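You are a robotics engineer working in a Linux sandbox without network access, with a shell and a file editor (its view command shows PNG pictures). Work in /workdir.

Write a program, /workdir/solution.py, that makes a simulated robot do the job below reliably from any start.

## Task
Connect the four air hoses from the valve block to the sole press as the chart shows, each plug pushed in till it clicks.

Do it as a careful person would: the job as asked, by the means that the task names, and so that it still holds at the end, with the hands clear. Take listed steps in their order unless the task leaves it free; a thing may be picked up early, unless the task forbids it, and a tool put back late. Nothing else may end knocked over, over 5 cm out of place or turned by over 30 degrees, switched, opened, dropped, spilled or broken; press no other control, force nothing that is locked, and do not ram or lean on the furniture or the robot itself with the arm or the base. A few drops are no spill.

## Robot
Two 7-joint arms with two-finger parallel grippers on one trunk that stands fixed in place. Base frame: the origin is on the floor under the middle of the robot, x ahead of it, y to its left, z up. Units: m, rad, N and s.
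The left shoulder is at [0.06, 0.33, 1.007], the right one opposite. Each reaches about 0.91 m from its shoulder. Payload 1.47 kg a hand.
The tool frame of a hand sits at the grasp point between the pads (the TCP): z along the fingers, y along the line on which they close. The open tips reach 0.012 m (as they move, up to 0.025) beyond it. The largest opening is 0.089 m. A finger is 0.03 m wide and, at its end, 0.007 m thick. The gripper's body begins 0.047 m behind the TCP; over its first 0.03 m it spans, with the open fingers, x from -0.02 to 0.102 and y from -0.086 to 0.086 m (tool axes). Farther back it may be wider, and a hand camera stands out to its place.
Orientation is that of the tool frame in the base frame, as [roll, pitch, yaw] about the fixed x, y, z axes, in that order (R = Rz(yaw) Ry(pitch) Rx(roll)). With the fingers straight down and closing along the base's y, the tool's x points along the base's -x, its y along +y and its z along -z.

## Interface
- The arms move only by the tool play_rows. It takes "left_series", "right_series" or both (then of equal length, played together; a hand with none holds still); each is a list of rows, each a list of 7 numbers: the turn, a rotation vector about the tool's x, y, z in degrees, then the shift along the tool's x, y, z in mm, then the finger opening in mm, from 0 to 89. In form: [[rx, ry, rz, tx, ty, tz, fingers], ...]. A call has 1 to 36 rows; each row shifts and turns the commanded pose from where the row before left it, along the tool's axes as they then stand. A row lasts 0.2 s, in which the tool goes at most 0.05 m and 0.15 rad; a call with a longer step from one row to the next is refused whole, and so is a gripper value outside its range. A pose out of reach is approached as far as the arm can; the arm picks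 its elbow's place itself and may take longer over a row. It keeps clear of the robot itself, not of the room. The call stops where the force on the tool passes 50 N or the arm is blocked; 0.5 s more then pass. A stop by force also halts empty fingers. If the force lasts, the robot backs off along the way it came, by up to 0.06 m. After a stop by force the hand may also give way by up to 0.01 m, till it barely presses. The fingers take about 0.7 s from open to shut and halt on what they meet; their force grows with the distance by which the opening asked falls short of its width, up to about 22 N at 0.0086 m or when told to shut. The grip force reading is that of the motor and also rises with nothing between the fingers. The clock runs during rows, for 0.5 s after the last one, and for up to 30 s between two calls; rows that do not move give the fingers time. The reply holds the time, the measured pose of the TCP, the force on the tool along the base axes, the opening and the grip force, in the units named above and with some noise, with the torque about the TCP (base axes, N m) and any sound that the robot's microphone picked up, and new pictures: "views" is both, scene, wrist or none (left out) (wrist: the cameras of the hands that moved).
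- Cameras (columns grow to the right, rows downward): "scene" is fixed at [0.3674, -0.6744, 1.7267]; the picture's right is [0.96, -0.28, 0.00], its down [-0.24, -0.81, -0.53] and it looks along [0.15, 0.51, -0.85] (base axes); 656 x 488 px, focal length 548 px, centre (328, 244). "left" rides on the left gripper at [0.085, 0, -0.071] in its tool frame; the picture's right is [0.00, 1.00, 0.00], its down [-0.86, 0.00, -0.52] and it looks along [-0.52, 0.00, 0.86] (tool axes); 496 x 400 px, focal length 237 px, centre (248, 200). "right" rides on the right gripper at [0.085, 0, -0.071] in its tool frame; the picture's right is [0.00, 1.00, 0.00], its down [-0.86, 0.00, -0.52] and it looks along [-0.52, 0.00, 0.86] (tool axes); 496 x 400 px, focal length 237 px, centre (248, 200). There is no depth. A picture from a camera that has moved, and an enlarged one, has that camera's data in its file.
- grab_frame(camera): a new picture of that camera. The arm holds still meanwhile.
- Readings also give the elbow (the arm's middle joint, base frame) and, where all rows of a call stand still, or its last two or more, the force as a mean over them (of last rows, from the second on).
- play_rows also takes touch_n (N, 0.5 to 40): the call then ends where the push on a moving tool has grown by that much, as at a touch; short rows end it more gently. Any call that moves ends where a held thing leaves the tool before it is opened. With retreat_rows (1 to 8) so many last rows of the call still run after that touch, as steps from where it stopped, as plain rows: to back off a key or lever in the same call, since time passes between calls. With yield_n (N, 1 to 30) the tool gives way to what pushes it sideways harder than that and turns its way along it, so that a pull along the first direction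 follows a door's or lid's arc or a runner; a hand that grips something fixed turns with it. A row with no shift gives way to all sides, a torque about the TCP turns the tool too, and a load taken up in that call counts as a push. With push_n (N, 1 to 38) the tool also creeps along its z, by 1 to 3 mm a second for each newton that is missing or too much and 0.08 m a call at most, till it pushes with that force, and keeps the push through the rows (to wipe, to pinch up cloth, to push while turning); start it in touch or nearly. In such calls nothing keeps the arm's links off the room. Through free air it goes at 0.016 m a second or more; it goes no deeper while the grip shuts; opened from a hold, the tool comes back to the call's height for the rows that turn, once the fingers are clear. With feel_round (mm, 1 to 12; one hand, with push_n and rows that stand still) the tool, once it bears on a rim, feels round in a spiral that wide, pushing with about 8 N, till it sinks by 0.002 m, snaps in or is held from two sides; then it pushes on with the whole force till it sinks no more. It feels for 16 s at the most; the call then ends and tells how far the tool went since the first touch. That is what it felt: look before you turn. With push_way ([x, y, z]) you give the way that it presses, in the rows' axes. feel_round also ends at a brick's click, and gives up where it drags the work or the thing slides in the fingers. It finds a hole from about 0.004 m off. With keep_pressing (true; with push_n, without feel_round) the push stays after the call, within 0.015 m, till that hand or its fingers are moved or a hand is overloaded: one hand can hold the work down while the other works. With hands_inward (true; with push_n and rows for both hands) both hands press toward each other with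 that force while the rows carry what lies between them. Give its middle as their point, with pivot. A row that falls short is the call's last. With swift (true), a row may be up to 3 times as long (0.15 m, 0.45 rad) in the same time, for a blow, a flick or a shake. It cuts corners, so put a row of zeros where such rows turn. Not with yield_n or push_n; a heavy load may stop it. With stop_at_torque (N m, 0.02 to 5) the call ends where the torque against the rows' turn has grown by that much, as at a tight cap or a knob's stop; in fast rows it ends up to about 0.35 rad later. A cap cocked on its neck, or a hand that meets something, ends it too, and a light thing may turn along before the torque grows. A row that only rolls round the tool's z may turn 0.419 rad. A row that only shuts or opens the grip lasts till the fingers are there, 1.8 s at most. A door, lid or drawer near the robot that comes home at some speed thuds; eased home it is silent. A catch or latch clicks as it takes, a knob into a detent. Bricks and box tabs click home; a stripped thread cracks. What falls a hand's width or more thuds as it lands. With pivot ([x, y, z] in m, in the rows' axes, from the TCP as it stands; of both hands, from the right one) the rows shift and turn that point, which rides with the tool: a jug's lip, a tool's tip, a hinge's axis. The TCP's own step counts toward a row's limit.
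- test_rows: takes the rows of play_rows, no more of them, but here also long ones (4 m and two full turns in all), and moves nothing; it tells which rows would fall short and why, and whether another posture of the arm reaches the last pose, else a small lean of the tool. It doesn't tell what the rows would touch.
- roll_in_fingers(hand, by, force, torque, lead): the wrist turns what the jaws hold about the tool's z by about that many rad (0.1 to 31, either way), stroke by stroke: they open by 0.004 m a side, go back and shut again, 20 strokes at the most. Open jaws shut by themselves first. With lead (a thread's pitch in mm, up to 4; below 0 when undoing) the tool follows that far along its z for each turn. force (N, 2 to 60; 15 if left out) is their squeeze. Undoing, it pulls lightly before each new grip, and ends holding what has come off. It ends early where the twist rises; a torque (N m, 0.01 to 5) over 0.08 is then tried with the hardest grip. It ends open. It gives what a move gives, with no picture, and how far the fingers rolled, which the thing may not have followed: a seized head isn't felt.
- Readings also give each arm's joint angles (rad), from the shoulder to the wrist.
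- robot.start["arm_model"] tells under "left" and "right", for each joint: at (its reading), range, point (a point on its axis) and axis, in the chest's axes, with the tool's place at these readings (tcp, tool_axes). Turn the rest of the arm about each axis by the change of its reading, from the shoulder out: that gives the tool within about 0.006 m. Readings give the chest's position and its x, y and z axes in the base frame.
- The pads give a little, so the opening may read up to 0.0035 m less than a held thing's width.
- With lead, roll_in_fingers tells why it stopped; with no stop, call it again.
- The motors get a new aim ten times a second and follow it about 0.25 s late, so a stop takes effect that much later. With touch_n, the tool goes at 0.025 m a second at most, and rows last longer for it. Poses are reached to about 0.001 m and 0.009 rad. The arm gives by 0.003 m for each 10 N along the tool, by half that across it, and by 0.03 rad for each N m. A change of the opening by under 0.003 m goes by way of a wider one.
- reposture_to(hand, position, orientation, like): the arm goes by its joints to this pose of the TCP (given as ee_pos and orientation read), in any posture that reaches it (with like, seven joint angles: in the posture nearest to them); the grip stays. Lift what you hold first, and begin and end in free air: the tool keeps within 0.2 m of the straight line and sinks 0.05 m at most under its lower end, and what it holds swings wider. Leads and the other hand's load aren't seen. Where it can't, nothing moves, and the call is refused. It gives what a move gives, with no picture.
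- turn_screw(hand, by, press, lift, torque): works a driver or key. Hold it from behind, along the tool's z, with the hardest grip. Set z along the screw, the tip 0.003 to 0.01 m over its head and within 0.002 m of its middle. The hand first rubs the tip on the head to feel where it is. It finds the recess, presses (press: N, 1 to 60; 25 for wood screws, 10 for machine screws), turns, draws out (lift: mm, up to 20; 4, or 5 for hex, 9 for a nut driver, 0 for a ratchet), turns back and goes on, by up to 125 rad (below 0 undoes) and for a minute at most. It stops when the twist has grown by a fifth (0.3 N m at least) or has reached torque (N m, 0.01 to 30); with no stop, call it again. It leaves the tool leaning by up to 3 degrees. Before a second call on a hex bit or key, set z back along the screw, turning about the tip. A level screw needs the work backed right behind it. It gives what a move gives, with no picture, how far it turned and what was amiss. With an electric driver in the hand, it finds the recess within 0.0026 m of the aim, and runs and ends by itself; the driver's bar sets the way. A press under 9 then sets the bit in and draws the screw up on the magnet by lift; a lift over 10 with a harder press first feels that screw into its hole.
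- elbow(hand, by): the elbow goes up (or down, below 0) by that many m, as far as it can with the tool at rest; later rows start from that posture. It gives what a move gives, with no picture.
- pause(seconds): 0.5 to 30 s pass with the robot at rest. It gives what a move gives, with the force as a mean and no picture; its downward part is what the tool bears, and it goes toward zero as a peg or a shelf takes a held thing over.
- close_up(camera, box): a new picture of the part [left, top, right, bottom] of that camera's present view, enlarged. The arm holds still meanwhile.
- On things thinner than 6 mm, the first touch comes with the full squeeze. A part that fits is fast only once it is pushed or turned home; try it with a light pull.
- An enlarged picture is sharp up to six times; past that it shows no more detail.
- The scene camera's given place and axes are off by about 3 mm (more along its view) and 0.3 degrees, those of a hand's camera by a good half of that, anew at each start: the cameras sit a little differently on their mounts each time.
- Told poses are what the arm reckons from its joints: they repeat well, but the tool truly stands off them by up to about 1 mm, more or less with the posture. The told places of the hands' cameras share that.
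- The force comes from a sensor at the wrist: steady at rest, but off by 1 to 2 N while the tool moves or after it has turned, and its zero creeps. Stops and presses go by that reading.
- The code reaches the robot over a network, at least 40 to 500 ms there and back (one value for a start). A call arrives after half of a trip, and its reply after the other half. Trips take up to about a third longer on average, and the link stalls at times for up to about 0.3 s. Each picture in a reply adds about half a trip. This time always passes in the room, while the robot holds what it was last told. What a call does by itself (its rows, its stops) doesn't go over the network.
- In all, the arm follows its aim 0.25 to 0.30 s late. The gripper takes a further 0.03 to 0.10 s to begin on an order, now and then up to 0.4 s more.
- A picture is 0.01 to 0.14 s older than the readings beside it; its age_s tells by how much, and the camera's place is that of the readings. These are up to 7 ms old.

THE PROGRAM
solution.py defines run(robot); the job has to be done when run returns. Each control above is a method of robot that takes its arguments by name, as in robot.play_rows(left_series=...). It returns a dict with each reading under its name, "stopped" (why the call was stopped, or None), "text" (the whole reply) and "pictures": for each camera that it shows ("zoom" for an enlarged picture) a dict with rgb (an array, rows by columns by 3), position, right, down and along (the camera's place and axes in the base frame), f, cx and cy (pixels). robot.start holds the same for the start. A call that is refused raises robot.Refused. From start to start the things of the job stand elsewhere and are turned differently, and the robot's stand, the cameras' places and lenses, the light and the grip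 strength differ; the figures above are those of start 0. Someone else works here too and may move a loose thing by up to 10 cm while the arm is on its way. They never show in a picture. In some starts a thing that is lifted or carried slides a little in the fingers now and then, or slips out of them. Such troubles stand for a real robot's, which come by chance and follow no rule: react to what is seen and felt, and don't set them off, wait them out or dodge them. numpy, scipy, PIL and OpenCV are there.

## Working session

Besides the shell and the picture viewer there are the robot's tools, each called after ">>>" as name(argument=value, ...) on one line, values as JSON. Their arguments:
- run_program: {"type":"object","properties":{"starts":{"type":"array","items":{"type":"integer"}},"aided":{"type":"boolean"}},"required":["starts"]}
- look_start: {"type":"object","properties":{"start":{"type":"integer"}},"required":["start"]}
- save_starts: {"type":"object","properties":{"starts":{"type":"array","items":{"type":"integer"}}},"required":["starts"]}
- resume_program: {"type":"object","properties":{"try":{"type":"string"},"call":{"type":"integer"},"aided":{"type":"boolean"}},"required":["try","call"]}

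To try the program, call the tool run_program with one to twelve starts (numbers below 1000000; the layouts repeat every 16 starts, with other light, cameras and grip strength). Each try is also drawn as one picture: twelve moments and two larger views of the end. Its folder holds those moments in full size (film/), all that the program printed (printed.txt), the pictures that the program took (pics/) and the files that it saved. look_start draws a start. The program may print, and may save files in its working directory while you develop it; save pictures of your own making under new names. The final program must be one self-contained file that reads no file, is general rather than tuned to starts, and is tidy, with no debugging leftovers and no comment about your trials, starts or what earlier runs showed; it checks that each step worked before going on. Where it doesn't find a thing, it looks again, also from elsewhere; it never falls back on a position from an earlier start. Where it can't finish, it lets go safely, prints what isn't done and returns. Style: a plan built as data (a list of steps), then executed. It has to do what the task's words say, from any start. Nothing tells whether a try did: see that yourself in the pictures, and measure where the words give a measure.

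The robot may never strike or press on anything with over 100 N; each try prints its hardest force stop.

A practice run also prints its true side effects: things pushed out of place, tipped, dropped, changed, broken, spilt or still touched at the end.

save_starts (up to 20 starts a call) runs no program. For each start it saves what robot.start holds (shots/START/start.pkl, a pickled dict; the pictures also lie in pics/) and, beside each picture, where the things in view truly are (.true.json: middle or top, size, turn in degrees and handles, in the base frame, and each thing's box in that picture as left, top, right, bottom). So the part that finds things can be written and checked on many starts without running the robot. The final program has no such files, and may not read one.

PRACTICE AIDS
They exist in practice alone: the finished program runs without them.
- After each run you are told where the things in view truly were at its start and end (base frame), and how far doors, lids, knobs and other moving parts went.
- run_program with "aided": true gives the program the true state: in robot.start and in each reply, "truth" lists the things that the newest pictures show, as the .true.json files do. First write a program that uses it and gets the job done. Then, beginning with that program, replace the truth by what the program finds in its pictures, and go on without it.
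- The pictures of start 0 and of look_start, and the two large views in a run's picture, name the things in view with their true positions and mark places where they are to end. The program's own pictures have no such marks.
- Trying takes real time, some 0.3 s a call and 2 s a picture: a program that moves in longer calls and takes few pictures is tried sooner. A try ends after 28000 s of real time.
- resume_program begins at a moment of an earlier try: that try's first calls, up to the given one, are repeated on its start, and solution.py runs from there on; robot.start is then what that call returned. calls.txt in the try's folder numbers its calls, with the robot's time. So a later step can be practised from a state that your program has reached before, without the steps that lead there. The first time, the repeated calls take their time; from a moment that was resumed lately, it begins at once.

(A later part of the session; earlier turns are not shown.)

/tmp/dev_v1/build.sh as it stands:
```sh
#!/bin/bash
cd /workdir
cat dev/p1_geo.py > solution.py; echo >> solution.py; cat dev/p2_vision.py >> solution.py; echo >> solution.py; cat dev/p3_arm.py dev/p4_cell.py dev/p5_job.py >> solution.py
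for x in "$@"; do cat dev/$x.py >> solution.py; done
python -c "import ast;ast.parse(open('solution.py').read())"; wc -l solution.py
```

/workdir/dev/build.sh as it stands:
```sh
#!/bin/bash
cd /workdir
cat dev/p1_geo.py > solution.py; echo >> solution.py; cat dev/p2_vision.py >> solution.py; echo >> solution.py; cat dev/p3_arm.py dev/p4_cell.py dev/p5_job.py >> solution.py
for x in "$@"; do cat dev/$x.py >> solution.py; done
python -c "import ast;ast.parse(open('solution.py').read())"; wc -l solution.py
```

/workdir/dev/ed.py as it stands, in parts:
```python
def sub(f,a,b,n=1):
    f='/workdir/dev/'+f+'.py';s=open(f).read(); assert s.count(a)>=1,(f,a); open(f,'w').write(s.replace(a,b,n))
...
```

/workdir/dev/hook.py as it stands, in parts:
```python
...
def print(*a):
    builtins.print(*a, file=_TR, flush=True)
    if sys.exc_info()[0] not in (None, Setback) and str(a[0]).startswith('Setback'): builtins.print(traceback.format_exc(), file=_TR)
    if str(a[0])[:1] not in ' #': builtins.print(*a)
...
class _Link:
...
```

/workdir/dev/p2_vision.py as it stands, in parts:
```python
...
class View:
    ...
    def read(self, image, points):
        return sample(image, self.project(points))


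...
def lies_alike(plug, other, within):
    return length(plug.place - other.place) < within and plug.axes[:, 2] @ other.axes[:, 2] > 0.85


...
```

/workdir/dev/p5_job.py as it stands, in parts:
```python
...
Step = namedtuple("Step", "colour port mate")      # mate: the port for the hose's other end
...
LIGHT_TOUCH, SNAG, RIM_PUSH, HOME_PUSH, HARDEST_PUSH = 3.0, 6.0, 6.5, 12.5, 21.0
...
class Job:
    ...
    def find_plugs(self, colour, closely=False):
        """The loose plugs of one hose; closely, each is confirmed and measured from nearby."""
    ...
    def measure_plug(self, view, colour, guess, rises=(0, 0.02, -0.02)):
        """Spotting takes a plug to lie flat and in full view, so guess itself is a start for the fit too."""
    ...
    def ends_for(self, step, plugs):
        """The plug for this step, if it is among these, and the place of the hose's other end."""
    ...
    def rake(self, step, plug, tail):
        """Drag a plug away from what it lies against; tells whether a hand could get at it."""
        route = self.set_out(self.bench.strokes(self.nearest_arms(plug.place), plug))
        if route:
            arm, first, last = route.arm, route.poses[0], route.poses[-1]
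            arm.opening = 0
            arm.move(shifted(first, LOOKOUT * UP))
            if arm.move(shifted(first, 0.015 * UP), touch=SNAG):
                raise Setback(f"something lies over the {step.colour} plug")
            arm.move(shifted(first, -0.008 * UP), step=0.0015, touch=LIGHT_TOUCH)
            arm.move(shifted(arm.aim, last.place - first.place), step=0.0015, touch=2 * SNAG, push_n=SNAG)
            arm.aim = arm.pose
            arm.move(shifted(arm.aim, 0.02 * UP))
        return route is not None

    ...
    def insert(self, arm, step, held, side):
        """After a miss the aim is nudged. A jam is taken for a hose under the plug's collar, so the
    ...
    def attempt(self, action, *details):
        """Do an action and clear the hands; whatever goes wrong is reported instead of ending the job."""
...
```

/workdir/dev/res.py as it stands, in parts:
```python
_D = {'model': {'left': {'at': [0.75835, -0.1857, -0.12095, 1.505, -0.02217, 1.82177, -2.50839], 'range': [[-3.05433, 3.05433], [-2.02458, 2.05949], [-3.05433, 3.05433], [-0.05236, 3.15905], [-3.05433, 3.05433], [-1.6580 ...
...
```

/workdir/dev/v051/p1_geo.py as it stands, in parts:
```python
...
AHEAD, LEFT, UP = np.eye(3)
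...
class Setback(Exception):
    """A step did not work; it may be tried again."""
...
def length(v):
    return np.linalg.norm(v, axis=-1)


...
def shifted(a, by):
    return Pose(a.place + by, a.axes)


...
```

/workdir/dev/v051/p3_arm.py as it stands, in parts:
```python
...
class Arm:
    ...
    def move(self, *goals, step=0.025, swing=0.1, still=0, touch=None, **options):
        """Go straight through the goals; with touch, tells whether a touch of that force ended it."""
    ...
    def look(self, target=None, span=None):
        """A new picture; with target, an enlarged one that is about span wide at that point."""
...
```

```bash
cd /workdir; cat dev/p4_cell.py; cat dev/mkres.py; cat dev/hook.py
```

```text
# ---------------------------------------------------------------- the work place

LEANS = np.radians((45, 53, 38))        # of the fingers against the plug's axis
GRIP_STATION = 0.003                    # where along the plug the fingers' corner passes its axis
GRIP_DEPTH = 0.006                      # and by how much
DEEP_GRIP = 0.008
GRIP_OPENING = 0.024
SIDE_SHIFTS = [(0, 0), (0.0025, 0), (-0.0025, 0)]      # of a grasp, across and along the plug
BODY_SHIFTS = [(aside, along) for along in (0, 0.006, -0.006, 0.014) for aside, _ in SIDE_SHIFTS]
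NECK_SHIFTS = [(2 * aside, -0.032) for aside, _ in SIDE_SHIFTS]
FINGER_ROOM = GRIP_OPENING / 2 + FINGER_THICK
FINGER_CORNER = np.array([-FINGER_HALF, 0, FINGER_END])
PIN_LENGTH = TIP - COLLAR
ARCH_LOSS = 0.1                         # of a hose's reach, as it rises from an upright plug
STROKE = 0.04                           # by which the fingertips rake a plug
STRIP = -0.19                           # the free strip before the fixtures, from the press's middle
STAGING, LOOKOUT, LIFT, HOVER = 0.26, 0.13, 0.07, 0.05      # heights over a grasp or a seat

# The hand behind the fingers as balls (x, y, z, radius) in tool axes.
HAND_BALLS = np.array(
    [(0, side * y, z, r) for side in (-1, 1) for y, z, r in ((25, -25, 17), (42, -48, 22), (22, -70, 28))]
    + [(0, 0, -100, 44), (0, 0, -138, 48), (0, 0, -178, 42), (0, 0, -220, 48), (0, 0, -265, 55),
       (-47, 0, -100, 27), (92, 0, -82, 21), (68, 0, -100, 12), (48, 0, -116, 12)]) / 1000
FOREARM_RADIUS = 0.065

Route = namedtuple("Route", "cost arm joints lean side poses")


def grasp_for(plug, lean, depth=GRIP_DEPTH):
    """The tool pose that takes a lying plug, leaning back over its hose (below 0: over its pin)."""
    lying = axes_from(np.sign(lean) * plug.axes[:, 2], UP)
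    axes = lying @ turn(-abs(lean) * LEFT)
    station = np.interp(abs(lean), (max(LEANS), np.pi / 2), (GRIP_STATION, -FINGER_HALF))
    return Pose(plug.place + lying @ (-depth, 0, station) - axes @ FINGER_CORNER, axes)


def lookout_for(arm, grasp):
    """The pose over a grasp from which the camera sees the plug clear of the fingers."""
    return arm.drawn_in(shifted(grasp, LOOKOUT * UP + 0.04 * np.cross(grasp.axes[:, 1], UP)))


def descents(arm, grasp):
    """The tracks of joint angles on which an arm gets from high over a grasp down to it."""
    high = arm.drawn_in(shifted(grasp, STAGING * UP))
    way = [high] + subdivide(high, [lookout_for(arm, grasp), shifted(grasp, LIFT * UP), grasp], 0.04)
    return list(filter(None, (arm.follow(joints, way) for joints in arm.postures(high))))


def held_at(lean, depth):
    """The pose in the hand of a plug that is taken so."""
    plug = Pose(np.zeros(3), axes_from(AHEAD, UP))
    return compose(inverse(grasp_for(plug, lean, depth)), plug)


def seat_for(socket, held, side):
    """The tool pose, with the hand toward the heading side, at which a held plug is home."""
    axes = axes_from(-UP, toward(side)) @ axes_from(held.axes[:, 2], -UP).T
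    return Pose(socket - axes @ placed(held, COLLAR * UP), axes)


def backed_off(seat):
    return shifted(seat, -0.06 * seat.axes[:, 2])


def in_pads(held):
    """A plug's pose in the hand once the pads have squeezed it into their middle."""
    return Pose(held.place * (1, 0, 1), axes_from(held.axes[:, 2] * (1, 0, 1), held.axes[:, 0]))


def grip_depth(held):
    """How far the fingers' corner reaches past a held plug's axis."""
    return (held.place - FINGER_CORNER) @ axes_from(held.axes[:, 2], -UP)[:, 0]


def carry_path(start, end, yaw, arch, via=()):
    """The poses from start to end, turning by yaw about the vertical and passing arch over the end."""
    corners = np.array([start.place, *via, end.place])[:, :2]
    run = np.r_[0, np.cumsum(length(np.diff(corners, axis=0)))]
    count = 2 + int(max(run[-1] / 0.025, np.hypot(yaw, np.pi / 2) / 0.09))
    unturned = Pose(end.place, turn(-yaw * UP) @ end.axes)
    top = max(start.place[2], end.place[2] + arch)
    poses = []
    for part in np.linspace(0, 1, count):
        place = [np.interp(part * run[-1], run, column) for column in corners.T]
        height = np.interp(part, (0, 0.25, 0.85, 1), (start.place[2], top, top, end.place[2]))
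        poses.append(Pose(np.r_[place, height], turn(part * yaw * UP) @ between(start, unturned, part).axes))
    return poses


class Bench:
    """The fixtures, what is plugged into them, and the ways of a hand among them."""

    def __init__(self, valves, press):
        self.level = (valves.place[2] + press.place[2]) / 2
        self.fixtures = [(VALVE_BLOCK, valves), (SOLE_PRESS, press)]
        self.ports = {name: placed(pose, port) for fixture, pose in self.fixtures
                      for name, port in fixture["ports"].items()}
        self.plugged = {}           # port: colour
        self.strip = compose(press, Pose(np.array([STRIP, 0.17, FLAT]), np.eye(3)))

    def gap(self, points):
        """The distance of points from the fixtures with their sockets and seated plugs."""
        tops = [port + (COLLAR - BOOT) * (name in self.plugged) * UP for name, port in self.ports.items()]
        off = points[..., None, :] - tops
        gaps = [np.hypot(*np.maximum(0, [length(off[..., :2]) - SOCKET_RADIUS, off[..., 2]])).min(-1)]
        for fixture, pose in self.fixtures:
            x0, x1, y0, y1, top = np.array(fixture["boxes"]).T
            x, y, z = np.moveaxis(placed(inverse(pose), points)[..., None], -2, 0)
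            outside = np.maximum(0, [np.maximum(x0 - x, x - x1), np.maximum(y0 - y, y - y1), z - top])
            gaps.append(np.linalg.norm(outside, axis=0).min(-1))
        return np.min(gaps, axis=0)

    def hose_gap(self, points):
        """The distance of points from where the connected hoses roughly hang."""
        line = [np.zeros((1, 3))]
        for first, last in itertools.combinations(self.plugged, 2):
            if self.plugged[first] == self.plugged[last]:
                line += [np.linspace(self.ports[first], self.ports[last], 25) + rise * UP for rise in (0.04, 0.07)]
        return length(points[..., None, :] - np.concatenate(line)).min(-1)

    def hand_gaps(self, poses):
        """At each pose, how far the hand's body is from anything solid, and from the hoses."""
        balls = np.array([placed(pose, HAND_BALLS[:, :3]) for pose in poses])
        solid = np.minimum(self.gap(balls), balls[..., 2] - self.level)
        return (solid - HAND_BALLS[:, 3]).min(1), (self.hose_gap(balls) - HAND_BALLS[:, 3]).min(1)

    def finger_gap(self, poses, opening):
        skin = [(x, side * (opening / 2 + thick), z) for x in np.linspace(-FINGER_HALF, FINGER_HALF, 5)
                for z in (FINGER_END, 0.017, 0.01, -0.005, -0.02) for side in (-1, 1)
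                for thick in (0, FINGER_THICK if z > 0.01 else 0.013)]
        return self.gap(np.array([placed(pose, skin) for pose in poses])).min()

    def arm_gap(self, arm, track):
        """How near the hand and the forearm come to anything solid in these postures."""
        poses, pivots, _ = zip(*(arm.forward(joints) for joints in track))
        forearm = np.array([np.linspace(points[3], points[5], 7) for points in pivots])
        solid = np.minimum(self.gap(forearm), forearm[..., 2] - self.level)
        return min(self.hand_gaps(poses)[0].min(), solid.min() - FOREARM_RADIUS)

    def leeway(self, grasp, opening=GRIP_OPENING):
        """How far the fingers and the hand stay from anything solid on their way down to a grasp."""
        way = [shifted(grasp, rise * UP) for rise in (0.004, 0.015, 0.04, 0.08)]
        return min(self.finger_gap(way, opening), self.hand_gaps(way)[0].min() / 2)

    def free_grasp(self, plug, lean, shifts, least=0.001):
        """The grasp for a plug, with one of the shifts where a fixture is near; None if there is no room."""
        axes = axes_from(plug.axes[:, 2], UP)
        grasps = [shifted(grasp_for(plug, lean), axes @ (0, *shift)) for shift in shifts]
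        leeways = np.minimum([self.leeway(grasp) for grasp in grasps], 0.004)
        best = np.argmax(leeways - 0.06 * length(shifts) + (leeways > 0.001))
        return grasps[best] if leeways[best] > least else None

    def can_seat(self, seat, held):
        """Whether a plug held so can be pushed home: enough of it in the pads, and room for the hand."""
        room = min(self.finger_gap([seat], 2 * CORNER + 0.002), self.hand_gaps([seat])[0][0])
        return grip_depth(held) > 0.002 and room > 0

    def needs_tow(self, plug):
        """Whether a plug lies at the fixtures while its hose leads away from them."""
        return self.gap(plug.place) < FINGER_ROOM and plug.axes[:, 2] @ self.strip.axes[:, 0] > 0.1

    def is_loose(self, tail):
        return all(length(tail - self.ports[name]) > 0.001 for name in self.plugged)

    def detour(self, start, socket, tail):
        """Where to draw a hose first, so that its loose tail isn't dragged in among the fixtures."""
        span, via = length(tail - start), []
        dragged = socket + (span - ARCH_LOSS) * unit(tail - socket)
        if self.is_loose(tail) and self.gap(np.r_[dragged[:2], tail[2]]) < 0.07:
            first, last = placed(inverse(self.strip), [start, tail])[:, 1]
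            for distance in np.arange(0.02, 0.42, 0.01):
                if length(tail - socket) < span - 0.7 * ARCH_LOSS:
                    return via
                via = [placed(self.strip, (-0.02, first + distance * np.sign(first - last), 0))]
                tail = via[0] + min(span, length(tail - via[0])) * unit(tail - via[0])
        return []

    def seats(self, held, port, tail):
        """The sides (cost, side, seat) on which the hand has room with its plug in a port.

        tail is where the hose leads; the hand is best on the other side of the plug.
        """
        for side in np.radians(np.arange(90, 271, 10)):
            seat = seat_for(self.ports[port], held, side)
            solid, soft = self.hand_gaps([seat, shifted(seat, 0.04 * UP), backed_off(seat)])
            apart = abs(wrap(heading(tail - self.ports[port]) - side))
            if solid.min() >= 0.004:
                yield (0.3 * abs(wrap(side - np.pi)) + 3 * max(0, 1.9 - apart) ** 2
                       + 100 * max(0, 0.015 - solid.min()) + 40 * max(0, 0.02 - soft.min())), side, seat

    def carries(self, grasp, held, port, tail):
        """The free ways (cost, side, poses) from a grasp to over a port, best first."""
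        start, via = shifted(grasp, LIFT * UP), self.detour(grasp.place, self.ports[port], tail)
        pointing = heading(grasp.axes @ held.axes[:, 2])
        found = []
        for cost, side, seat in self.seats(held, port, tail):
            for yaw in wrap(side - pointing) + 2 * np.pi * np.array([-1, 0, 1]):
                ways = []
                for arch in (0.01, 0.05, 0.09) if abs(yaw) < 4 else ():
                    poses = carry_path(start, shifted(seat, HOVER * UP), yaw, arch, via)
                    pins = np.array([placed(compose(pose, held), TIP * UP) for pose in poses])
                    solid_way, soft_way = self.hand_gaps(poses)
                    bearing = heading((tail - pins).T) - np.linspace(pointing, pointing + yaw, len(pins))
                    if solid_way.min() > 0.012 and self.gap(pins).min() > 0.025:
                        brush = np.maximum(0, [0.015 - soft_way, 0.04 - self.hose_gap(pins)]).max(0)[:-2].sum()
                        kink = max(0, 0.8 - np.abs(wrap(bearing[len(pins) // 3:])).min())
                        ways.append((cost + 0.2 * abs(yaw) + 5 * arch + 10 * brush + 4 * kink, side, poses))
                found += best_first(ways)[:1]
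        return best_first(found)

    def routes(self, arm, descent, lean, carries):
        """The carries that this arm can make at the end of this descent, best first."""
        found = []
        for cost, side, poses in carries:
            if found and cost > min(route.cost for route in found) + 0.5:
                break
            track = arm.follow(descent[-1], poses + [shifted(poses[-1], -(HOVER + 0.01) * UP)])
            if track and self.arm_gap(arm, track[-2::-4]) > 0.01:
                strain = max(map(arm.strain, descent + track)) + arm.strain(track[-1])
                jerk = np.abs(np.diff(descent + track[1:-1], axis=0)).max()
                found.append(Route(cost + strain + 3 * jerk, arm, descent[0], lean, side, poses))
        return best_first(found)

    def best_routes(self, arms, plug, port, tail):
        """The best route for each hand, lean and posture that can take this plug to the port."""
        found = []
        for rank, lean in enumerate(LEANS):
            grasp = self.free_grasp(plug, lean, SIDE_SHIFTS)
            carries = grasp and self.carries(grasp, held_at(lean, GRIP_DEPTH), port, tail)
            for arm in arms if carries else ():
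                for descent in descents(arm, grasp):
                    routes = self.routes(arm, descent, lean, carries)
                    found += [route._replace(cost=route.cost + rank) for route in routes[:1]]
            if found and min(route.cost for route in found) < 5:
                break
        return best_first(found)

    def returns(self, arms, port, tail):
        """The routes that bring open fingers back round a plug that is in its port, best first."""
        found = []
        for cost, side, seat in self.seats(held_at(LEANS[0], DEEP_GRIP), port, tail):
            poses = [backed_off(seat), seat]
            for arm in arms if self.finger_gap(poses, GRIP_OPENING) > 0.001 else ():
                found += [Route(cost + max(map(arm.strain, descent)), arm, descent[0], LEANS[0], side, poses)
                          for descent in descents(arm, poses[0])
                          if arm.follow(descent[-1], poses) and self.arm_gap(arm, descent) > 0.01]
        return best_first(found)

    def rests(self, plug, tail, lead, clutter):
        """Poses on the free strip for a plug, the best first: about lead away from its tail, or as far
        as draws a loose tail clear of the fixtures."""
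        grid = itertools.product(np.arange(-0.05, 0.035, 0.01), np.arange(-0.5, 0.51, 0.02), (0,))
        spots = placed(self.strip, list(grid))
        ways = unit((spots - tail) * (0.3, 1, 0))
        bodies = spots + np.array([-0.015, 0, 0.015])[:, None, None] * ways
        room = KDTree(np.r_[clutter, [-UP]]).query(bodies)[0].min(0)
        span, apart = length(plug.place - tail), length(spots - tail)
        beyond = apart - max(span, length(lead))
        trailing = spots + np.minimum(span + 0.03, apart)[:, None] * unit((tail - spots) * (1, 1, 0))
        cost = (0.5 * length(spots - plug.place) + np.abs(beyond + 0.02)
                + np.maximum(0, 15 * (0.045 - self.gap(trailing)) if self.is_loose(tail) else 40 * beyond)
                + 30 * np.maximum(0, 0.026 - room) + 5 * np.maximum(0, 0.045 - room)
                + 10 * np.maximum(0, 0.04 - self.gap(spots))
                + 4 * np.maximum(0, 0.09 - self.gap(spots + 0.08 * UP))
                + 4 * np.maximum(0, 0.12 - (spots - tail) @ unit(lead)))
        return [Pose(spots[k], axes_from(ways[k], UP)) for k in cost.argsort()[[0, 2, 6]]]

    def removals(self, arms, plug, rests, shifts):
        """The routes that lift an awkward plug from any side to over one of the rests, best first."""
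        found = []
        for lean in np.radians((88, -88, 70, -70, 50, -50, 40)):
            grasp = self.free_grasp(plug, lean, shifts)
            if grasp is None:
                continue
            start = shifted(grasp, LIFT * UP)
            hold = compose(inverse(Pose(plug.place, axes_from(plug.axes[:, 2], UP))), grasp)
            risk = (25 * max(0, 0.02 - self.hand_gaps([grasp, start])[1].min()) - 0.7 * abs(lean)
                    + 150 * max(0, 0.007 - self.leeway(grasp))
                    + 15 * length(grasp.place - grasp_for(plug, lean).place))
            ways = []
            for rest in rests:
                end = shifted(compose(rest, hold), LIFT * UP)
                yaw = wrap(heading(rest.axes[:, 2]) - heading(plug.axes[:, 2]))
                paths = [carry_path(start, end, yaw, arch) for arch in (0, 0.05, 0.1)]
                ways += [poses for poses in paths if self.finger_gap(poses[1:], GRIP_OPENING) > 0.008][:1]
            for arm in arms if ways else ():
                for descent, (rank, poses) in itertools.product(descents(arm, grasp), enumerate(ways)):
                    track = arm.follow(descent[-1], poses + [shifted(poses[-1], -LIFT * UP)])
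                    if track and self.arm_gap(arm, (descent + track)[::3]) > 0:
                        cost = max(map(arm.strain, descent + track)) + risk + 0.3 * rank
                        found.append(Route(cost, arm, descent[0], lean, None, poses))
        return best_first(found)

    def strokes(self, arms, plug):
        """The routes on which shut fingers draw across a plug's top and away from the fixtures, best first."""
        top, found = plug.place + (FLAT + FINGER_END) * UP, []
        for angle, start in itertools.product(np.radians(np.arange(0, 360, 20)), (-0.005, 0.003, 0.011)):
            way = toward(angle)
            poses = [Pose(top + (start + run) * way, axes_from(-UP, way)) for run in np.linspace(0, STROKE, 4)]
            if min(self.leeway(pose, 0) for pose in poses) > 0.001:
                found.append((start - min(0.03, self.gap(plug.place + 0.7 * STROKE * way)) + 0.003 * way[0]
                              + 0.02 * abs(way @ plug.axes[:, 2]), poses))
        return [Route(cost, arm, descent[0], None, None, poses) for cost, poses in best_first(found)[:3]
                for arm in arms for descent in descents(arm, poses[0]) if arm.follow(descent[-1], poses)]
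"""mkres.py RUN CALL [port,port..] [tries] : write dev/res.py that goes on from that STEP of that try"""
import sys,pickle,glob,numpy as np
run,call=sys.argv[1],int(sys.argv[2])
log=pickle.load(open(f'/workdir/runs/{run}/log.pkl','rb'));S=[e for e in log if e[0]=='state'];s=[e for e in S if e[1]==call][-1]
n=int(run.split('start')[1]);st=pickle.load(open(f'/workdir/shots/{n}/start.pkl','rb'))
steps=list(dict.fromkeys(e[5] for e in S))
if len(sys.argv)>3: steps=[x for p in sys.argv[3].split(',') for x in steps if x[1]==p]
D=dict(model=st['arm_model'],cams={h:{k:float(st['pictures'][h][k]) for k in('f','cx','cy')} for h in('left','right')},fix=[[np.asarray(x).tolist() for x in p] for p in s[2]],plugged=s[3],cal=[[np.asarray(x).tolist() for x in c] for c in s[4]],steps=steps)
open('/workdir/dev/res.py','w').write('''
_D = %r
TRIES = (%s,)
def _run(robot):
    robot.start = dict(robot.start, arm_model=_D['model'], pictures={h: dict(_D['cams'][h], rgb=np.full((400, 496, 3), 128)) for h in HANDS})
    if 'left_ee_pos' not in robot.start: robot.start = dict(robot.pause(seconds=0.5), arm_model=robot.start['arm_model'], pictures=robot.start['pictures'])
    job = Job(robot); job.bench = Bench(*(Pose(*map(np.array, p)) for p in _D['fix'])); job.bench.plugged = dict(_D['plugged'])
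    for a, c in zip(job.arms, _D['cal']): a.gains, a.offset = map(np.array, c)
    print('left', job.execute([Step(*s) for s in _D['steps']]))
'''%(D,sys.argv[4] if len(sys.argv)>4 else 6))


# ======== DEV HOOK
import time, functools, pickle, traceback
np.set_printoptions(precision=4, suppress=True, linewidth=200)
import builtins, sys
_TR = open('trace.txt', 'w')
def print(*a):
    builtins.print(*a, file=_TR, flush=True)
    if sys.exc_info()[0] not in (None, Setback) and str(a[0]).startswith('Setback'): builtins.print(traceback.format_exc(), file=_TR)
    if str(a[0])[:1] not in ' #': builtins.print(*a)
def _f(x):
    if isinstance(x, Plug): return 'P(%s z=%s room %.3f)' % (x.place, x.axes[:, 2].round(3), x.room)
    if isinstance(x, Pose): return 'P(%s z=%s)' % (x.place, x.axes[:, 2].round(3))
    if isinstance(x, Route): return 'R(%s c%.1f l%d s%d)' % (x.arm.name, x.cost, round(np.degrees(x.lean or 0)), round(np.degrees(x.side or 0)))
    if isinstance(x, Arm): return x.name
    if isinstance(x, View): return 'view'
    if isinstance(x, (list, tuple)): return '[' + ', '.join(_f(y) for y in x[:4]) + ']'
    if isinstance(x, (float, np.floating)): return '%.4f' % x
    return str(x)
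class _Link:
    n = 0; clock = 0; detail = False
    def __init__(s, r): s.r = r; s.start = r.start; s.Refused = r.Refused
    def __getattr__(s, k):
        def call(**a):
            _Link.n += 1
            try: r = getattr(s.r, k)(**a)
            except s.Refused as e: _Link.n -= 1; print('   #%d REFUSED' % _Link.n, k, e); raise
            _Link.clock = r.get('clock', _Link.clock)
            if r.get('stopped') or r.get('heard') or 'short' in r['text']:
                print('   #%d' % _Link.n, k, r.get('stopped'), 'HEARD %s' % r['heard'] if r.get('heard') else '', [l for l in r['text'].split('\n') if 'short' in l])
            return r
        return call
def _trace(owner, name, args=()):
    f = getattr(owner, name) if owner else globals()[name]
    @functools.wraps(f)
    def g(*a, **k):
        r = f(*a, **k)
        print('  #%d t=%.0f' % (_Link.n, _Link.clock), name, *[_f(a[i]) for i in args], '->', _f(r)); return r
    setattr(owner, name, g) if owner else globals().__setitem__(name, g)
for _n, _a in dict(survey=(), find_fixture=(), find_plugs=(1,), measure_plug=(2,), push_home=(), lay_down=(), draw_out=(), measure_held=(), line_up=(), push=(), lay_aside=(), rake=(), tow=(), unhook=(), plug_in=(), inspect=(), press_again=(1,)).items():
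    if hasattr(Job, _n): _trace(Job, _n, _a)
_trace(Bench, 'best_routes'); _trace(Bench, 'returns'); _trace(None, 'collar_gap', (1,)); _trace(None, 'mount_offset'); _trace(Bench, 'removals'); _trace(Bench, 'rests'); _trace(Bench, 'strokes')
_LOG = []
_fs = fit_shape
def fit_shape(views, colour, *a):
    r = _fs(views, colour, *a); _S.append(round(float(r[1]), 2))
    if colour == 'brass': print('     socket', r[0].place, _S.pop()); _LOG.append(('socket', _Link.n, a[1], r[0], views[-1].eye, views[-1].axes))
    return r
_S = []
_fp = fit_plug
def fit_plug(view, colour, guess, *a, **k):
    _S.clear(); r = _fp(view, colour, guess, *a, **k); print('     supports', _S); _LOG.append(('plug', _Link.n, guess, r, view.eye, view.axes, colour, a, k)); return r
_mv = Arm.move
def _move(s, *g, **k):
    r = _mv(s, *g, **k)
    if _Link.detail:
        print('      aim-pose', ((s.aim.place - s.pose.place) * 1000).round(1), 'pos', s.pose.place, 'F', s.force, 'w', s.reading('grip_width'), s.reading('grip_force'))
        _LOG.append(('move', _Link.n, s.name, tuple(s.aim), tuple(s.pose), s.joints, s.force, s.reading('torque')))
    return r
Arm.move = _move
_gr = Arm.grip
def _grip(s, o):
    _gr(s, o)
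    if o < .05: print('   #%d grip' % _Link.n, s.name, o, s.pose.place, 'w', s.reading('grip_width'), s.reading('grip_force'), 'q', s.joints.round(2))
Arm.grip = _grip
_pu = Job.push
def _push(s, *a):
    _Link.detail = True; _LOG.append(('push', _Link.n))
    try: return _pu(s, *a)
    finally: _Link.detail = False
Job.push = _push
_co = Job.connect
def _connect(s, step, *a):
    print('#%d t=%.0f STEP' % (_Link.n, _Link.clock), tuple(step))
    _LOG.append(('state', _Link.n, [tuple(p) for _, p in s.bench.fixtures], dict(s.bench.plugged), [(a.gains, a.offset) for a in s.arms], tuple(step)))
    return _co(s, step, *a)
Job.connect = _connect
_run = run
def run(robot):
    t = time.time()
    try: _run(_Link(robot))
    finally:
        print('calls', _Link.n, 'clock', _Link.clock, 'real %.0f' % (time.time() - t))
        pickle.dump([[tuple(y)[:2] if isinstance(y, (Pose, Plug)) else y for y in x] for x in _LOG], open('log.pkl', 'wb'))
```

```bash
cd /workdir; sed -n 268,284p dev/p5_job.py; sed -n 372,386p runs/052_start126/calls.txt | cut -c1-400; grep -n "#37[0-9]\|#38[0-3]" runs/052_start126/trace.txt | cut -c1-250; grep -l " rake " runs/*/trace.txt; for f in $(grep -l " rake -> True" runs/0[345]*/trace.txt); do echo $f; grep -B4 " rake -> True" $f | grep -v supports | cut -c1-170; done | tail -80
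```

```text
    # Taking a plug and laying it down.

    def approach(self, colour, plug, route, shifts):
        """Bring the open fingers over a plug, looking at it on the way; returns it as it lies now."""
        arm, room = route.arm, 1
        for near, span, leeway in ((False, 0.22, 0.05), (True, 0.11, 0.015)):
            arm.opening = GRIP_OPENING if near else 2 * GRIP_OPENING
            grasp = self.grasp(colour, plug, route.lean, shifts)
            way = [shifted(grasp, rise * UP) for rise in (LIFT, 0.03)] if near else [lookout_for(arm, grasp)]
            arm.move(*way, still=1)
            before, plug = plug, self.measure_plug(arm.look(plug.place, span), colour, plug)
            if not plug or not lies_alike(plug, before, leeway):
                raise Setback(f"the {colour} plug doesn't lie as it was seen")
            room = min(room, plug.room)
        return plug._replace(room=room)

    def grasp(self, colour, plug, lean, shifts):
372 805.6 s close_up
373 808.7 s reposture_to
374 809.0 s close_up
375 812.5 s reposture_to
376 816.6 s reposture_to
377 819.4 s play_rows
378 824.9 s play_rows
379 829.2 s play_rows
380 832.6 s play_rows
381 833.7 s play_rows
382 835.4 s play_rows
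383 844.4 s play_rows
384 846.5 s play_rows
385 849.4 s reposture_to
386 849.7 s close_up
287:#371 t=805 STEP ('red', 'HEEL', '2')
289:  #374 t=809 measure_plug red -> P([ 0.564  -0.1171  0.7709] z=[-0.28  -0.864 -0.419] room 1.000)
290:  #375 t=812 find_plugs red -> [P([ 0.564  -0.1171  0.7709] z=[-0.28  -0.864 -0.419] room 1.000)]
291:  #375 t=812 strokes -> [R(right c-0.0 l0 s0), R(left c-0.0 l0 s0), R(right c-0.0 l0 s0), R(left c-0.0 l0 s0)]
292:   #379 play_rows stopped in row 16 (right hand): the force on the tool changed by as much as was asked; the commanded pose now lies on the row's line, as far along as the tool got  []
293:   #380 play_rows stopped in row 14 (right hand): the force on the tool passed its limit at 50 N (the readings are from after the stop); the commanded pose is now the measured one  []
294:  #381 t=834 rake -> True
295:   #382 grip right 0.024 [ 0.5551 -0.1134  0.8142] w 0.0237 0.1 q [ 0.38  0.43  0.04  1.94 -0.03  0.76 -2.36]
runs/018_start13/trace.txt
runs/026_start29/trace.txt
runs/026_start42/trace.txt
runs/030_start42/trace.txt
runs/031_start42/trace.txt
runs/032_start45/trace.txt
runs/032_start58/trace.txt
runs/040_start122/trace.txt
runs/040_start20012/trace.txt
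runs/040_start61/trace.txt
runs/040_start999998/trace.txt
runs/041_start78/trace.txt
runs/046_start78/trace.txt
runs/052_start126/trace.txt
runs/052_start93/trace.txt
  #447 t=1023 strokes -> [R(left c-0.0 l0 s0), R(right c-0.0 l0 s0), R(left c-0.0 l0 s0), R(right c-0.0 l0 s0)]
   #451 play_rows stopped in row 12 (left hand): the force on the tool changed by as much as was asked; the commanded pose now lies on the row's line, as far along as the
  #454 t=1043 rake -> True
runs/040_start61/trace.txt
  #300 t=526 removals -> []
  #300 t=526 lay_aside -> False
  #300 t=526 strokes -> [R(right c-0.0 l0 s0), R(left c-0.0 l0 s0), R(right c-0.0 l0 s0), R(left c-0.0 l0 s0)]
   #304 play_rows stopped in row 14 (right hand): the force on the tool changed by as much as was asked; the commanded pose now lies on the row's line, as far along as th
  #307 t=547 rake -> True
runs/040_start999998/trace.txt
  #341 t=730 measure_plug red -> P([ 0.4905 -0.0608  0.7618] z=[-0.719 -0.57  -0.397] room 0.008)
  #342 t=734 find_plugs red -> [P([ 0.4905 -0.0608  0.7618] z=[-0.719 -0.57  -0.397] room 0.008)]
  #342 t=734 strokes -> [R(right c-0.0 l0 s0), R(left c-0.0 l0 s0), R(right c-0.0 l0 s0), R(right c-0.0 l0 s0)]
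  #349 t=755 rake -> True
runs/041_start78/trace.txt
  #325 t=678 find_plugs red -> [P([ 0.5974 -0.1282  0.765 ] z=[ 0.712 -0.702  0.009] room 1.000)]
  #325 t=678 strokes -> [R(right c-0.0 l0 s0), R(left c-0.0 l0 s0), R(right c-0.0 l0 s0), R(left c-0.0 l0 s0)]
   #329 play_rows stopped in row 15 (right hand): the force on the tool changed by as much as was asked; the commanded pose now lies on the row's line, as far along as th
   #331 play_rows stopped in row 5 (right hand): the force on the tool passed its limit at 50 N (the readings are from after the stop); the commanded pose is now the meas
  #332 t=700 rake -> True
--
  #764 t=1672 measure_plug red -> P([ 0.5343 -0.1341  0.7568] z=[-0.448 -0.798 -0.402] room 1.000)
  #765 t=1676 find_plugs red -> [P([ 0.5343 -0.1341  0.7568] z=[-0.448 -0.798 -0.402] room 1.000)]
  #765 t=1676 strokes -> [R(right c-0.0 l0 s0), R(left c-0.0 l0 s0), R(right c-0.0 l0 s0), R(left c-0.0 l0 s0)]
   #769 play_rows stopped in row 14 (right hand): the force on the tool changed by as much as was asked; the commanded pose now lies on the row's line, as far along as th
  #772 t=1698 rake -> True
--
  #798 t=1772 removals -> []
  #798 t=1772 lay_aside -> False
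  #798 t=1772 strokes -> [R(right c-0.0 l0 s0), R(left c-0.0 l0 s0), R(right c-0.0 l0 s0), R(left c-0.0 l0 s0)]
   #802 play_rows stopped in row 12 (right hand): the force on the tool changed by as much as was asked; the commanded pose now lies on the row's line, as far along as th
  #805 t=1794 rake -> True
--
  #939 t=2129 find_plugs red -> [P([ 0.5329 -0.1344  0.7552] z=[-0.527 -0.753 -0.394] room 1.000)]
  #939 t=2129 strokes -> [R(right c-0.0 l0 s0), R(left c-0.0 l0 s0), R(right c-0.0 l0 s0), R(left c-0.0 l0 s0)]
   #943 play_rows stopped in row 14 (right hand): the force on the tool changed by as much as was asked; the commanded pose now lies on the row's line, as far along as th
   #945 play_rows stopped in row 4 (right hand): the force on the tool passed its limit at 50 N (the readings are from after the stop); the commanded pose is now the meas
  #946 t=2148 rake -> True
--
  #990 t=2267 removals -> []
  #990 t=2267 lay_aside -> False
  #990 t=2267 strokes -> [R(right c-0.0 l0 s0), R(left c-0.0 l0 s0), R(right c-0.0 l0 s0), R(left c-0.0 l0 s0)]
   #994 play_rows stopped in row 12 (right hand): the force on the tool changed by as much as was asked; the commanded pose now lies on the row's line, as far along as th
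  #997 t=2290 rake -> True
--
  #1019 t=2349 rests -> [P([ 0.4704 -0.0893  0.7477] z=[-0.171 -0.985 -0.   ]), P([ 0.4804 -0.0893  0.7477] z=[-0.158 -0.987 -0.   ]), P([ 0.4504 -0.0892  0.7477] z=[-0.1
  #1019 t=2349 removals -> []
  #1019 t=2349 lay_aside -> False
  #1019 t=2349 strokes -> [R(right c-0.0 l0 s0), R(left c-0.0 l0 s0), R(right c-0.0 l0 s0), R(left c-0.0 l0 s0)]
  #1026 t=2371 rake -> True
runs/046_start78/trace.txt
   #18 play_rows stopped in row 12 (left hand): the force on the tool changed by as much as was asked; the commanded pose now lies on the row's line, as far along as the 
      aim-pose [0. 0. 0.] pos [ 0.6073 -0.1131  0.7987] F [-0.5 -0.2  1.4] w 0.0 19.2
      aim-pose [-3.1 -1.8  4.3] pos [ 0.5728 -0.125   0.7944] F [2.7 1.7 5.6] w 0.0 18.0
      aim-pose [3.2 1.7 5.8] pos [ 0.5696 -0.1267  0.8086] F [0.2 0.2 0.5] w 0.0 19.3
  #20 t=558 rake -> True
--
      aim-pose [0. 0. 0.] pos [0.5214 0.26   0.7782] F [ 0.1 -0.1  0.2] w 0.0 19.7
   #44 play_rows stopped in row 27 (left hand): the force on the tool passed its limit at 50 N (the readings are from after the stop); the commanded pose is now the measu
      aim-pose [0. 0. 0.] pos [0.4875 0.2605 0.7786] F [-0.2  0.4  1. ] w 0.0 19.9
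      aim-pose [0.7 0.3 0.7] pos [0.4868 0.2602 0.7979] F [-0.2 -0.2 -0.3] w 0.0 19.5
  #45 t=636 rake -> True
--
   #61 play_rows stopped in row 13 (left hand): the force on the tool changed by as much as was asked; the commanded pose now lies on the row's line, as far along as the 
      aim-pose [0. 0. 0.] pos [ 0.584  -0.1203  0.7988] F [0.  0.1 1.2] w 0.0 19.8
      aim-pose [ 1.  -1.4  8.8] pos [ 0.5454 -0.1326  0.79  ] F [2.2 1.5 0.6] w 0.0 19.4
      aim-pose [1.5 0.5 1.5] pos [ 0.5439 -0.1331  0.8085] F [ 1.8  0.8 -1. ] w 0.0 19.4
  #63 t=689 rake -> True
runs/052_start126/trace.txt
  #375 t=812 find_plugs red -> [P([ 0.564  -0.1171  0.7709] z=[-0.28  -0.864 -0.419] room 1.000)]
  #375 t=812 strokes -> [R(right c-0.0 l0 s0), R(left c-0.0 l0 s0), R(right c-0.0 l0 s0), R(left c-0.0 l0 s0)]
   #379 play_rows stopped in row 16 (right hand): the force on the tool changed by as much as was asked; the commanded pose now lies on the row's line, as far along as th
   #380 play_rows stopped in row 14 (right hand): the force on the tool passed its limit at 50 N (the readings are from after the stop); the commanded pose is now the mea
  #381 t=834 rake -> True
runs/052_start93/trace.txt
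  #332 t=564 measure_plug green -> P([0.5146 0.3583 0.7495] z=[-0.533  0.846  0.003] room 1.000)
  #333 t=566 find_plugs green -> [P([ 0.5316 -0.1175  0.7488] z=[-0.205 -0.978  0.03 ] room 1.000), P([0.5146 0.3583 0.7495] z=[-0.533  0.846  0.003] room 1.000)]
  #333 t=566 strokes -> [R(right c-0.0 l0 s0), R(left c-0.0 l0 s0), R(right c-0.0 l0 s0), R(left c-0.0 l0 s0)]
   #337 play_rows stopped in row 13 (right hand): the force on the tool changed by as much as was asked; the commanded pose now lies on the row's line, as far along as th
  #339 t=586 rake -> True
```

```bash
cd /workdir; python - <<'E'
import sys; sys.path.insert(0,'dev')
from ed import *
sub('p5_job','''            arm.move(shifted(first, -0.008 * UP), step=0.0015, touch=LIGHT_TOUCH)
            arm.move(shifted(arm.aim, last.place - first.place), step=0.0015, touch=2 * SNAG, push_n=SNAG)
            arm.aim = arm.pose
            arm.move(shifted(arm.aim, 0.02 * UP))
''','''            free = arm.force
            arm.move(shifted(first, -0.008 * UP), step=0.0015, touch=LIGHT_TOUCH)
            for _ in range(16):
                load = arm.force - free
                by = (last.place - first.place) / 16 + 0.0003 * (load[2] - SNAG) * UP
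                if length(load[:2]) > 2 * SNAG or arm.move(shifted(arm.aim, by), step=0.0016, touch=2 * SNAG):
                    break
            arm.move(shifted(arm.aim, 0.02 * UP))
''')
sub('p5_job','''            if arm.move(shifted(first, 0.015 * UP), touch=SNAG):
                raise Setback(f"something lies over''','''            if arm.move(shifted(first, 0.015 * UP), still=2, touch=SNAG):
                raise Setback(f"something lies over''')
E
grep -n "def lies_alike" -A5 dev/p*.py; ls shots | tr '\n' ' '; cat dev/ed.py; grep -n "lie as it was" -B6 runs/052_start126/trace.txt | grep -v supports | cut -c1-200
```

```text
dev/p2_vision.py:294:def lies_alike(plug, other, within):
dev/p2_vision.py-295-    return length(plug.place - other.place) < within and plug.axes[:, 2] @ other.axes[:, 2] > 0.85
dev/p2_vision.py-296-
dev/p2_vision.py-297-
dev/p2_vision.py-298-def room_beside(view, plug, colours):
dev/p2_vision.py-299-    """How far from a plug's axis the nearest hose of these colours lies, where the fingers go."""
0 1 10 11 112 12 128 13 14 144 15 16 17 18 19 2 20 20012 21 22 23 24 25 26 27 28 29 3 30 31 32 34 38 4 41 42 46 47 48 5 5000 5001 5002 5003 5004 5005 5006 5007 5008 5009 5010 5011 5012 5013 5014 5015 5016 5017 5018 5019 56 58 6 61 64 65 67 7 76 78 8 80 9 96 999998 def sub(f,a,b,n=1):
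    f='/workdir/dev/'+f+'.py';s=open(f).read(); assert s.count(a)>=1,(f,a); open(f,'w').write(s.replace(a,b,n))
def swap(f,a,b,new):
    """replace from the start of a up to (not including) b"""
    f='/workdir/dev/'+f+'.py';s=open(f).read();i=s.index(a);j=s.index(b,i+1) if b else len(s);open(f,'w').write(s[:i]+new+s[j:])
247-  #309 t=652 measure_plug red -> P([ 0.5688 -0.1083  0.7718] z=[-0.252 -0.851 -0.462] room 1.000)
248-  #310 t=656 find_plugs red -> [P([ 0.5688 -0.1083  0.7718] z=[-0.252 -0.851 -0.462] room 1.000)]
249-  #310 t=656 best_routes -> [R(right c3.6 l45 s260), R(left c5.6 l45 s190)]
251-  #313 t=663 measure_plug red -> None
252:Setback: the red plug doesn't lie as it was seen.
--
258-  #323 t=683 rests -> [P([ 0.4391 -0.0305  0.7472] z=[-0.279 -0.96  -0.   ]), P([ 0.4291 -0.0305  0.7472] z=[-0.295 -0.956 -0.   ]), P([ 0.4491 -0.0105  0.7472] z=[-0.296 -0.955 -0.   ])]
259-  #323 t=683 removals -> [R(right c-0.0 l-88 s0), R(left c0.3 l70 s0), R(right c0.3 l70 s0), R(right c0.3 l-88 s0)]
261-  #326 t=691 measure_plug red -> P([ 0.5686 -0.1076  0.7912] z=[-0.228 -0.796 -0.561] room 1.000)
263-  #328 t=694 measure_plug red -> P([ 0.5682 -0.1083  0.7724] z=[-0.224 -0.806 -0.548] room 1.000)
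264:Setback: the red plug doesn't lie as it was seen.
--
269-  #338 t=714 rests -> [P([ 0.4391 -0.0305  0.7472] z=[-0.279 -0.96  -0.   ]), P([ 0.4291 -0.0305  0.7472] z=[-0.295 -0.956 -0.   ]), P([ 0.4491 -0.0105  0.7472] z=[-0.296 -0.955 -0.   ])]
270-  #338 t=714 removals -> [R(right c0.3 l-88 s0), R(right c0.4 l88 s0), R(right c0.6 l-70 s0), R(right c0.6 l-88 s0)]
272-  #341 t=722 measure_plug red -> P([ 0.5694 -0.1056  0.7945] z=[-0.237 -0.804 -0.545] room 1.000)
274-  #343 t=725 measure_plug red -> P([ 0.5686 -0.1082  0.7737] z=[-0.218 -0.799 -0.56 ] room 1.000)
275:Setback: the red plug doesn't lie as it was seen.
```

>>> save_starts(starts=[126,93])

```text
shots/126: start.pkl, pics/000_scene.true.json, pics/000_right.true.json, pics/000_left.true.json
shots/93: start.pkl, pics/000_scene.true.json, pics/000_right.true.json, pics/000_left.true.json
```

```bash
cd /workdir; python - <<'E'
import sys; sys.path.insert(0,'dev')
from ed import *
sub('p5_job','''        arm, room = route.arm, 1
''','''        arm, sightings = route.arm, [plug]
''')
sub('p5_job','''            before, plug = plug, self.measure_plug(arm.look(plug.place, span), colour, plug)
            if not plug or not lies_alike(plug, before, leeway):
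                raise Setback(f"the {colour} plug doesn't lie as it was seen")
            room = min(room, plug.room)
        return plug._replace(room=room)
''','''            plug = self.measure_plug(arm.look(plug.place, span), colour, plug)
            if not plug or not any(lies_alike(plug, before, leeway) for before in sightings):
                raise Setback(f"the {colour} plug doesn't lie as it was seen")
            sightings.append(plug)
        return plug._replace(room=min(seen.room for seen in sightings[1:]))
''')
E
python dev/mkres.py 052_start126 371 HEEL 6
python - <<'E'
s=open('/workdir/dev/res.py').read()
s=s.replace("    print('left'","""    st = Step(*_D['steps'][0]); plug, tail = job.ends_for(st, job.find_plugs(st.colour, True))
    _Link.detail = True; job.attempt(job.rake, st, plug, tail); _Link.detail = False
    print('left'""")
open('/workdir/dev/res.py','w').write(s)
E
bash dev/build.sh hook res
```

```text
1834 solution.py
```

>>> resume_program(try="052_start126", call=371)

```text
start 126: the program ran to its end; ended at 1319 s after 243 calls; force stops 0; side effects: none; picture: runs/055_start126/film.png
truly, at the start (base frame, m): green air hose middle [0.471, 0.012, 0.743]; green hose plug middle [0.473, 0.277, 0.747], turned 91.0 degrees; green hose plug middle [0.402, -0.237, 0.747], turned -29.0 degrees; red air hose middle [0.516, 0.066, 0.743]; red hose plug middle [0.526, 0.262, 0.747], turned -129.0 degrees; red hose plug middle [0.497, -0.131, 0.748], turned -103.0 degrees; blue air hose middle [0.504, -0.192, 0.744]; blue hose plug middle [0.491, 0.103, 0.748], turned -93.0 degrees; blue hose plug middle [0.528, -0.489, 0.747], turned -171.0 degrees; yellow air hose middle [0.5, -0.185, 0.745]; yellow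 hose plug middle [0.523, 0.019, 0.747], turned -4.0 degrees; yellow hose plug middle [0.498, -0.39, 0.747], turned -143.0 degrees
truly, at the end (base frame, m): green air hose middle [0.472, 0.013, 0.743]; green hose plug middle [0.473, 0.278, 0.747], turned 21.0 degrees; green hose plug middle [0.402, -0.238, 0.747], turned -25.0 degrees; red air hose middle [0.615, 0.028, 0.853]; red hose plug middle [0.604, 0.14, 0.812], turned -69.0 degrees; red hose plug middle [0.66, -0.067, 0.826], turned 59.0 degrees; blue air hose middle [0.595, -0.158, 0.823]; blue hose plug middle [0.603, 0.089, 0.811], turned -15.0 degrees; blue hose plug middle [0.663, -0.382, 0.827], turned -135.0 degrees; yellow air hose middle [0.556, -0.094, 0.833]; yellow hose plug middle [0.605, 0.04, 0.811], turned -24.0 degrees; yellow hose plug middle [0.57, -0.239, 0.828], turned -126.0 degrees
left []
calls 241 clock 1318.7 real 786
```

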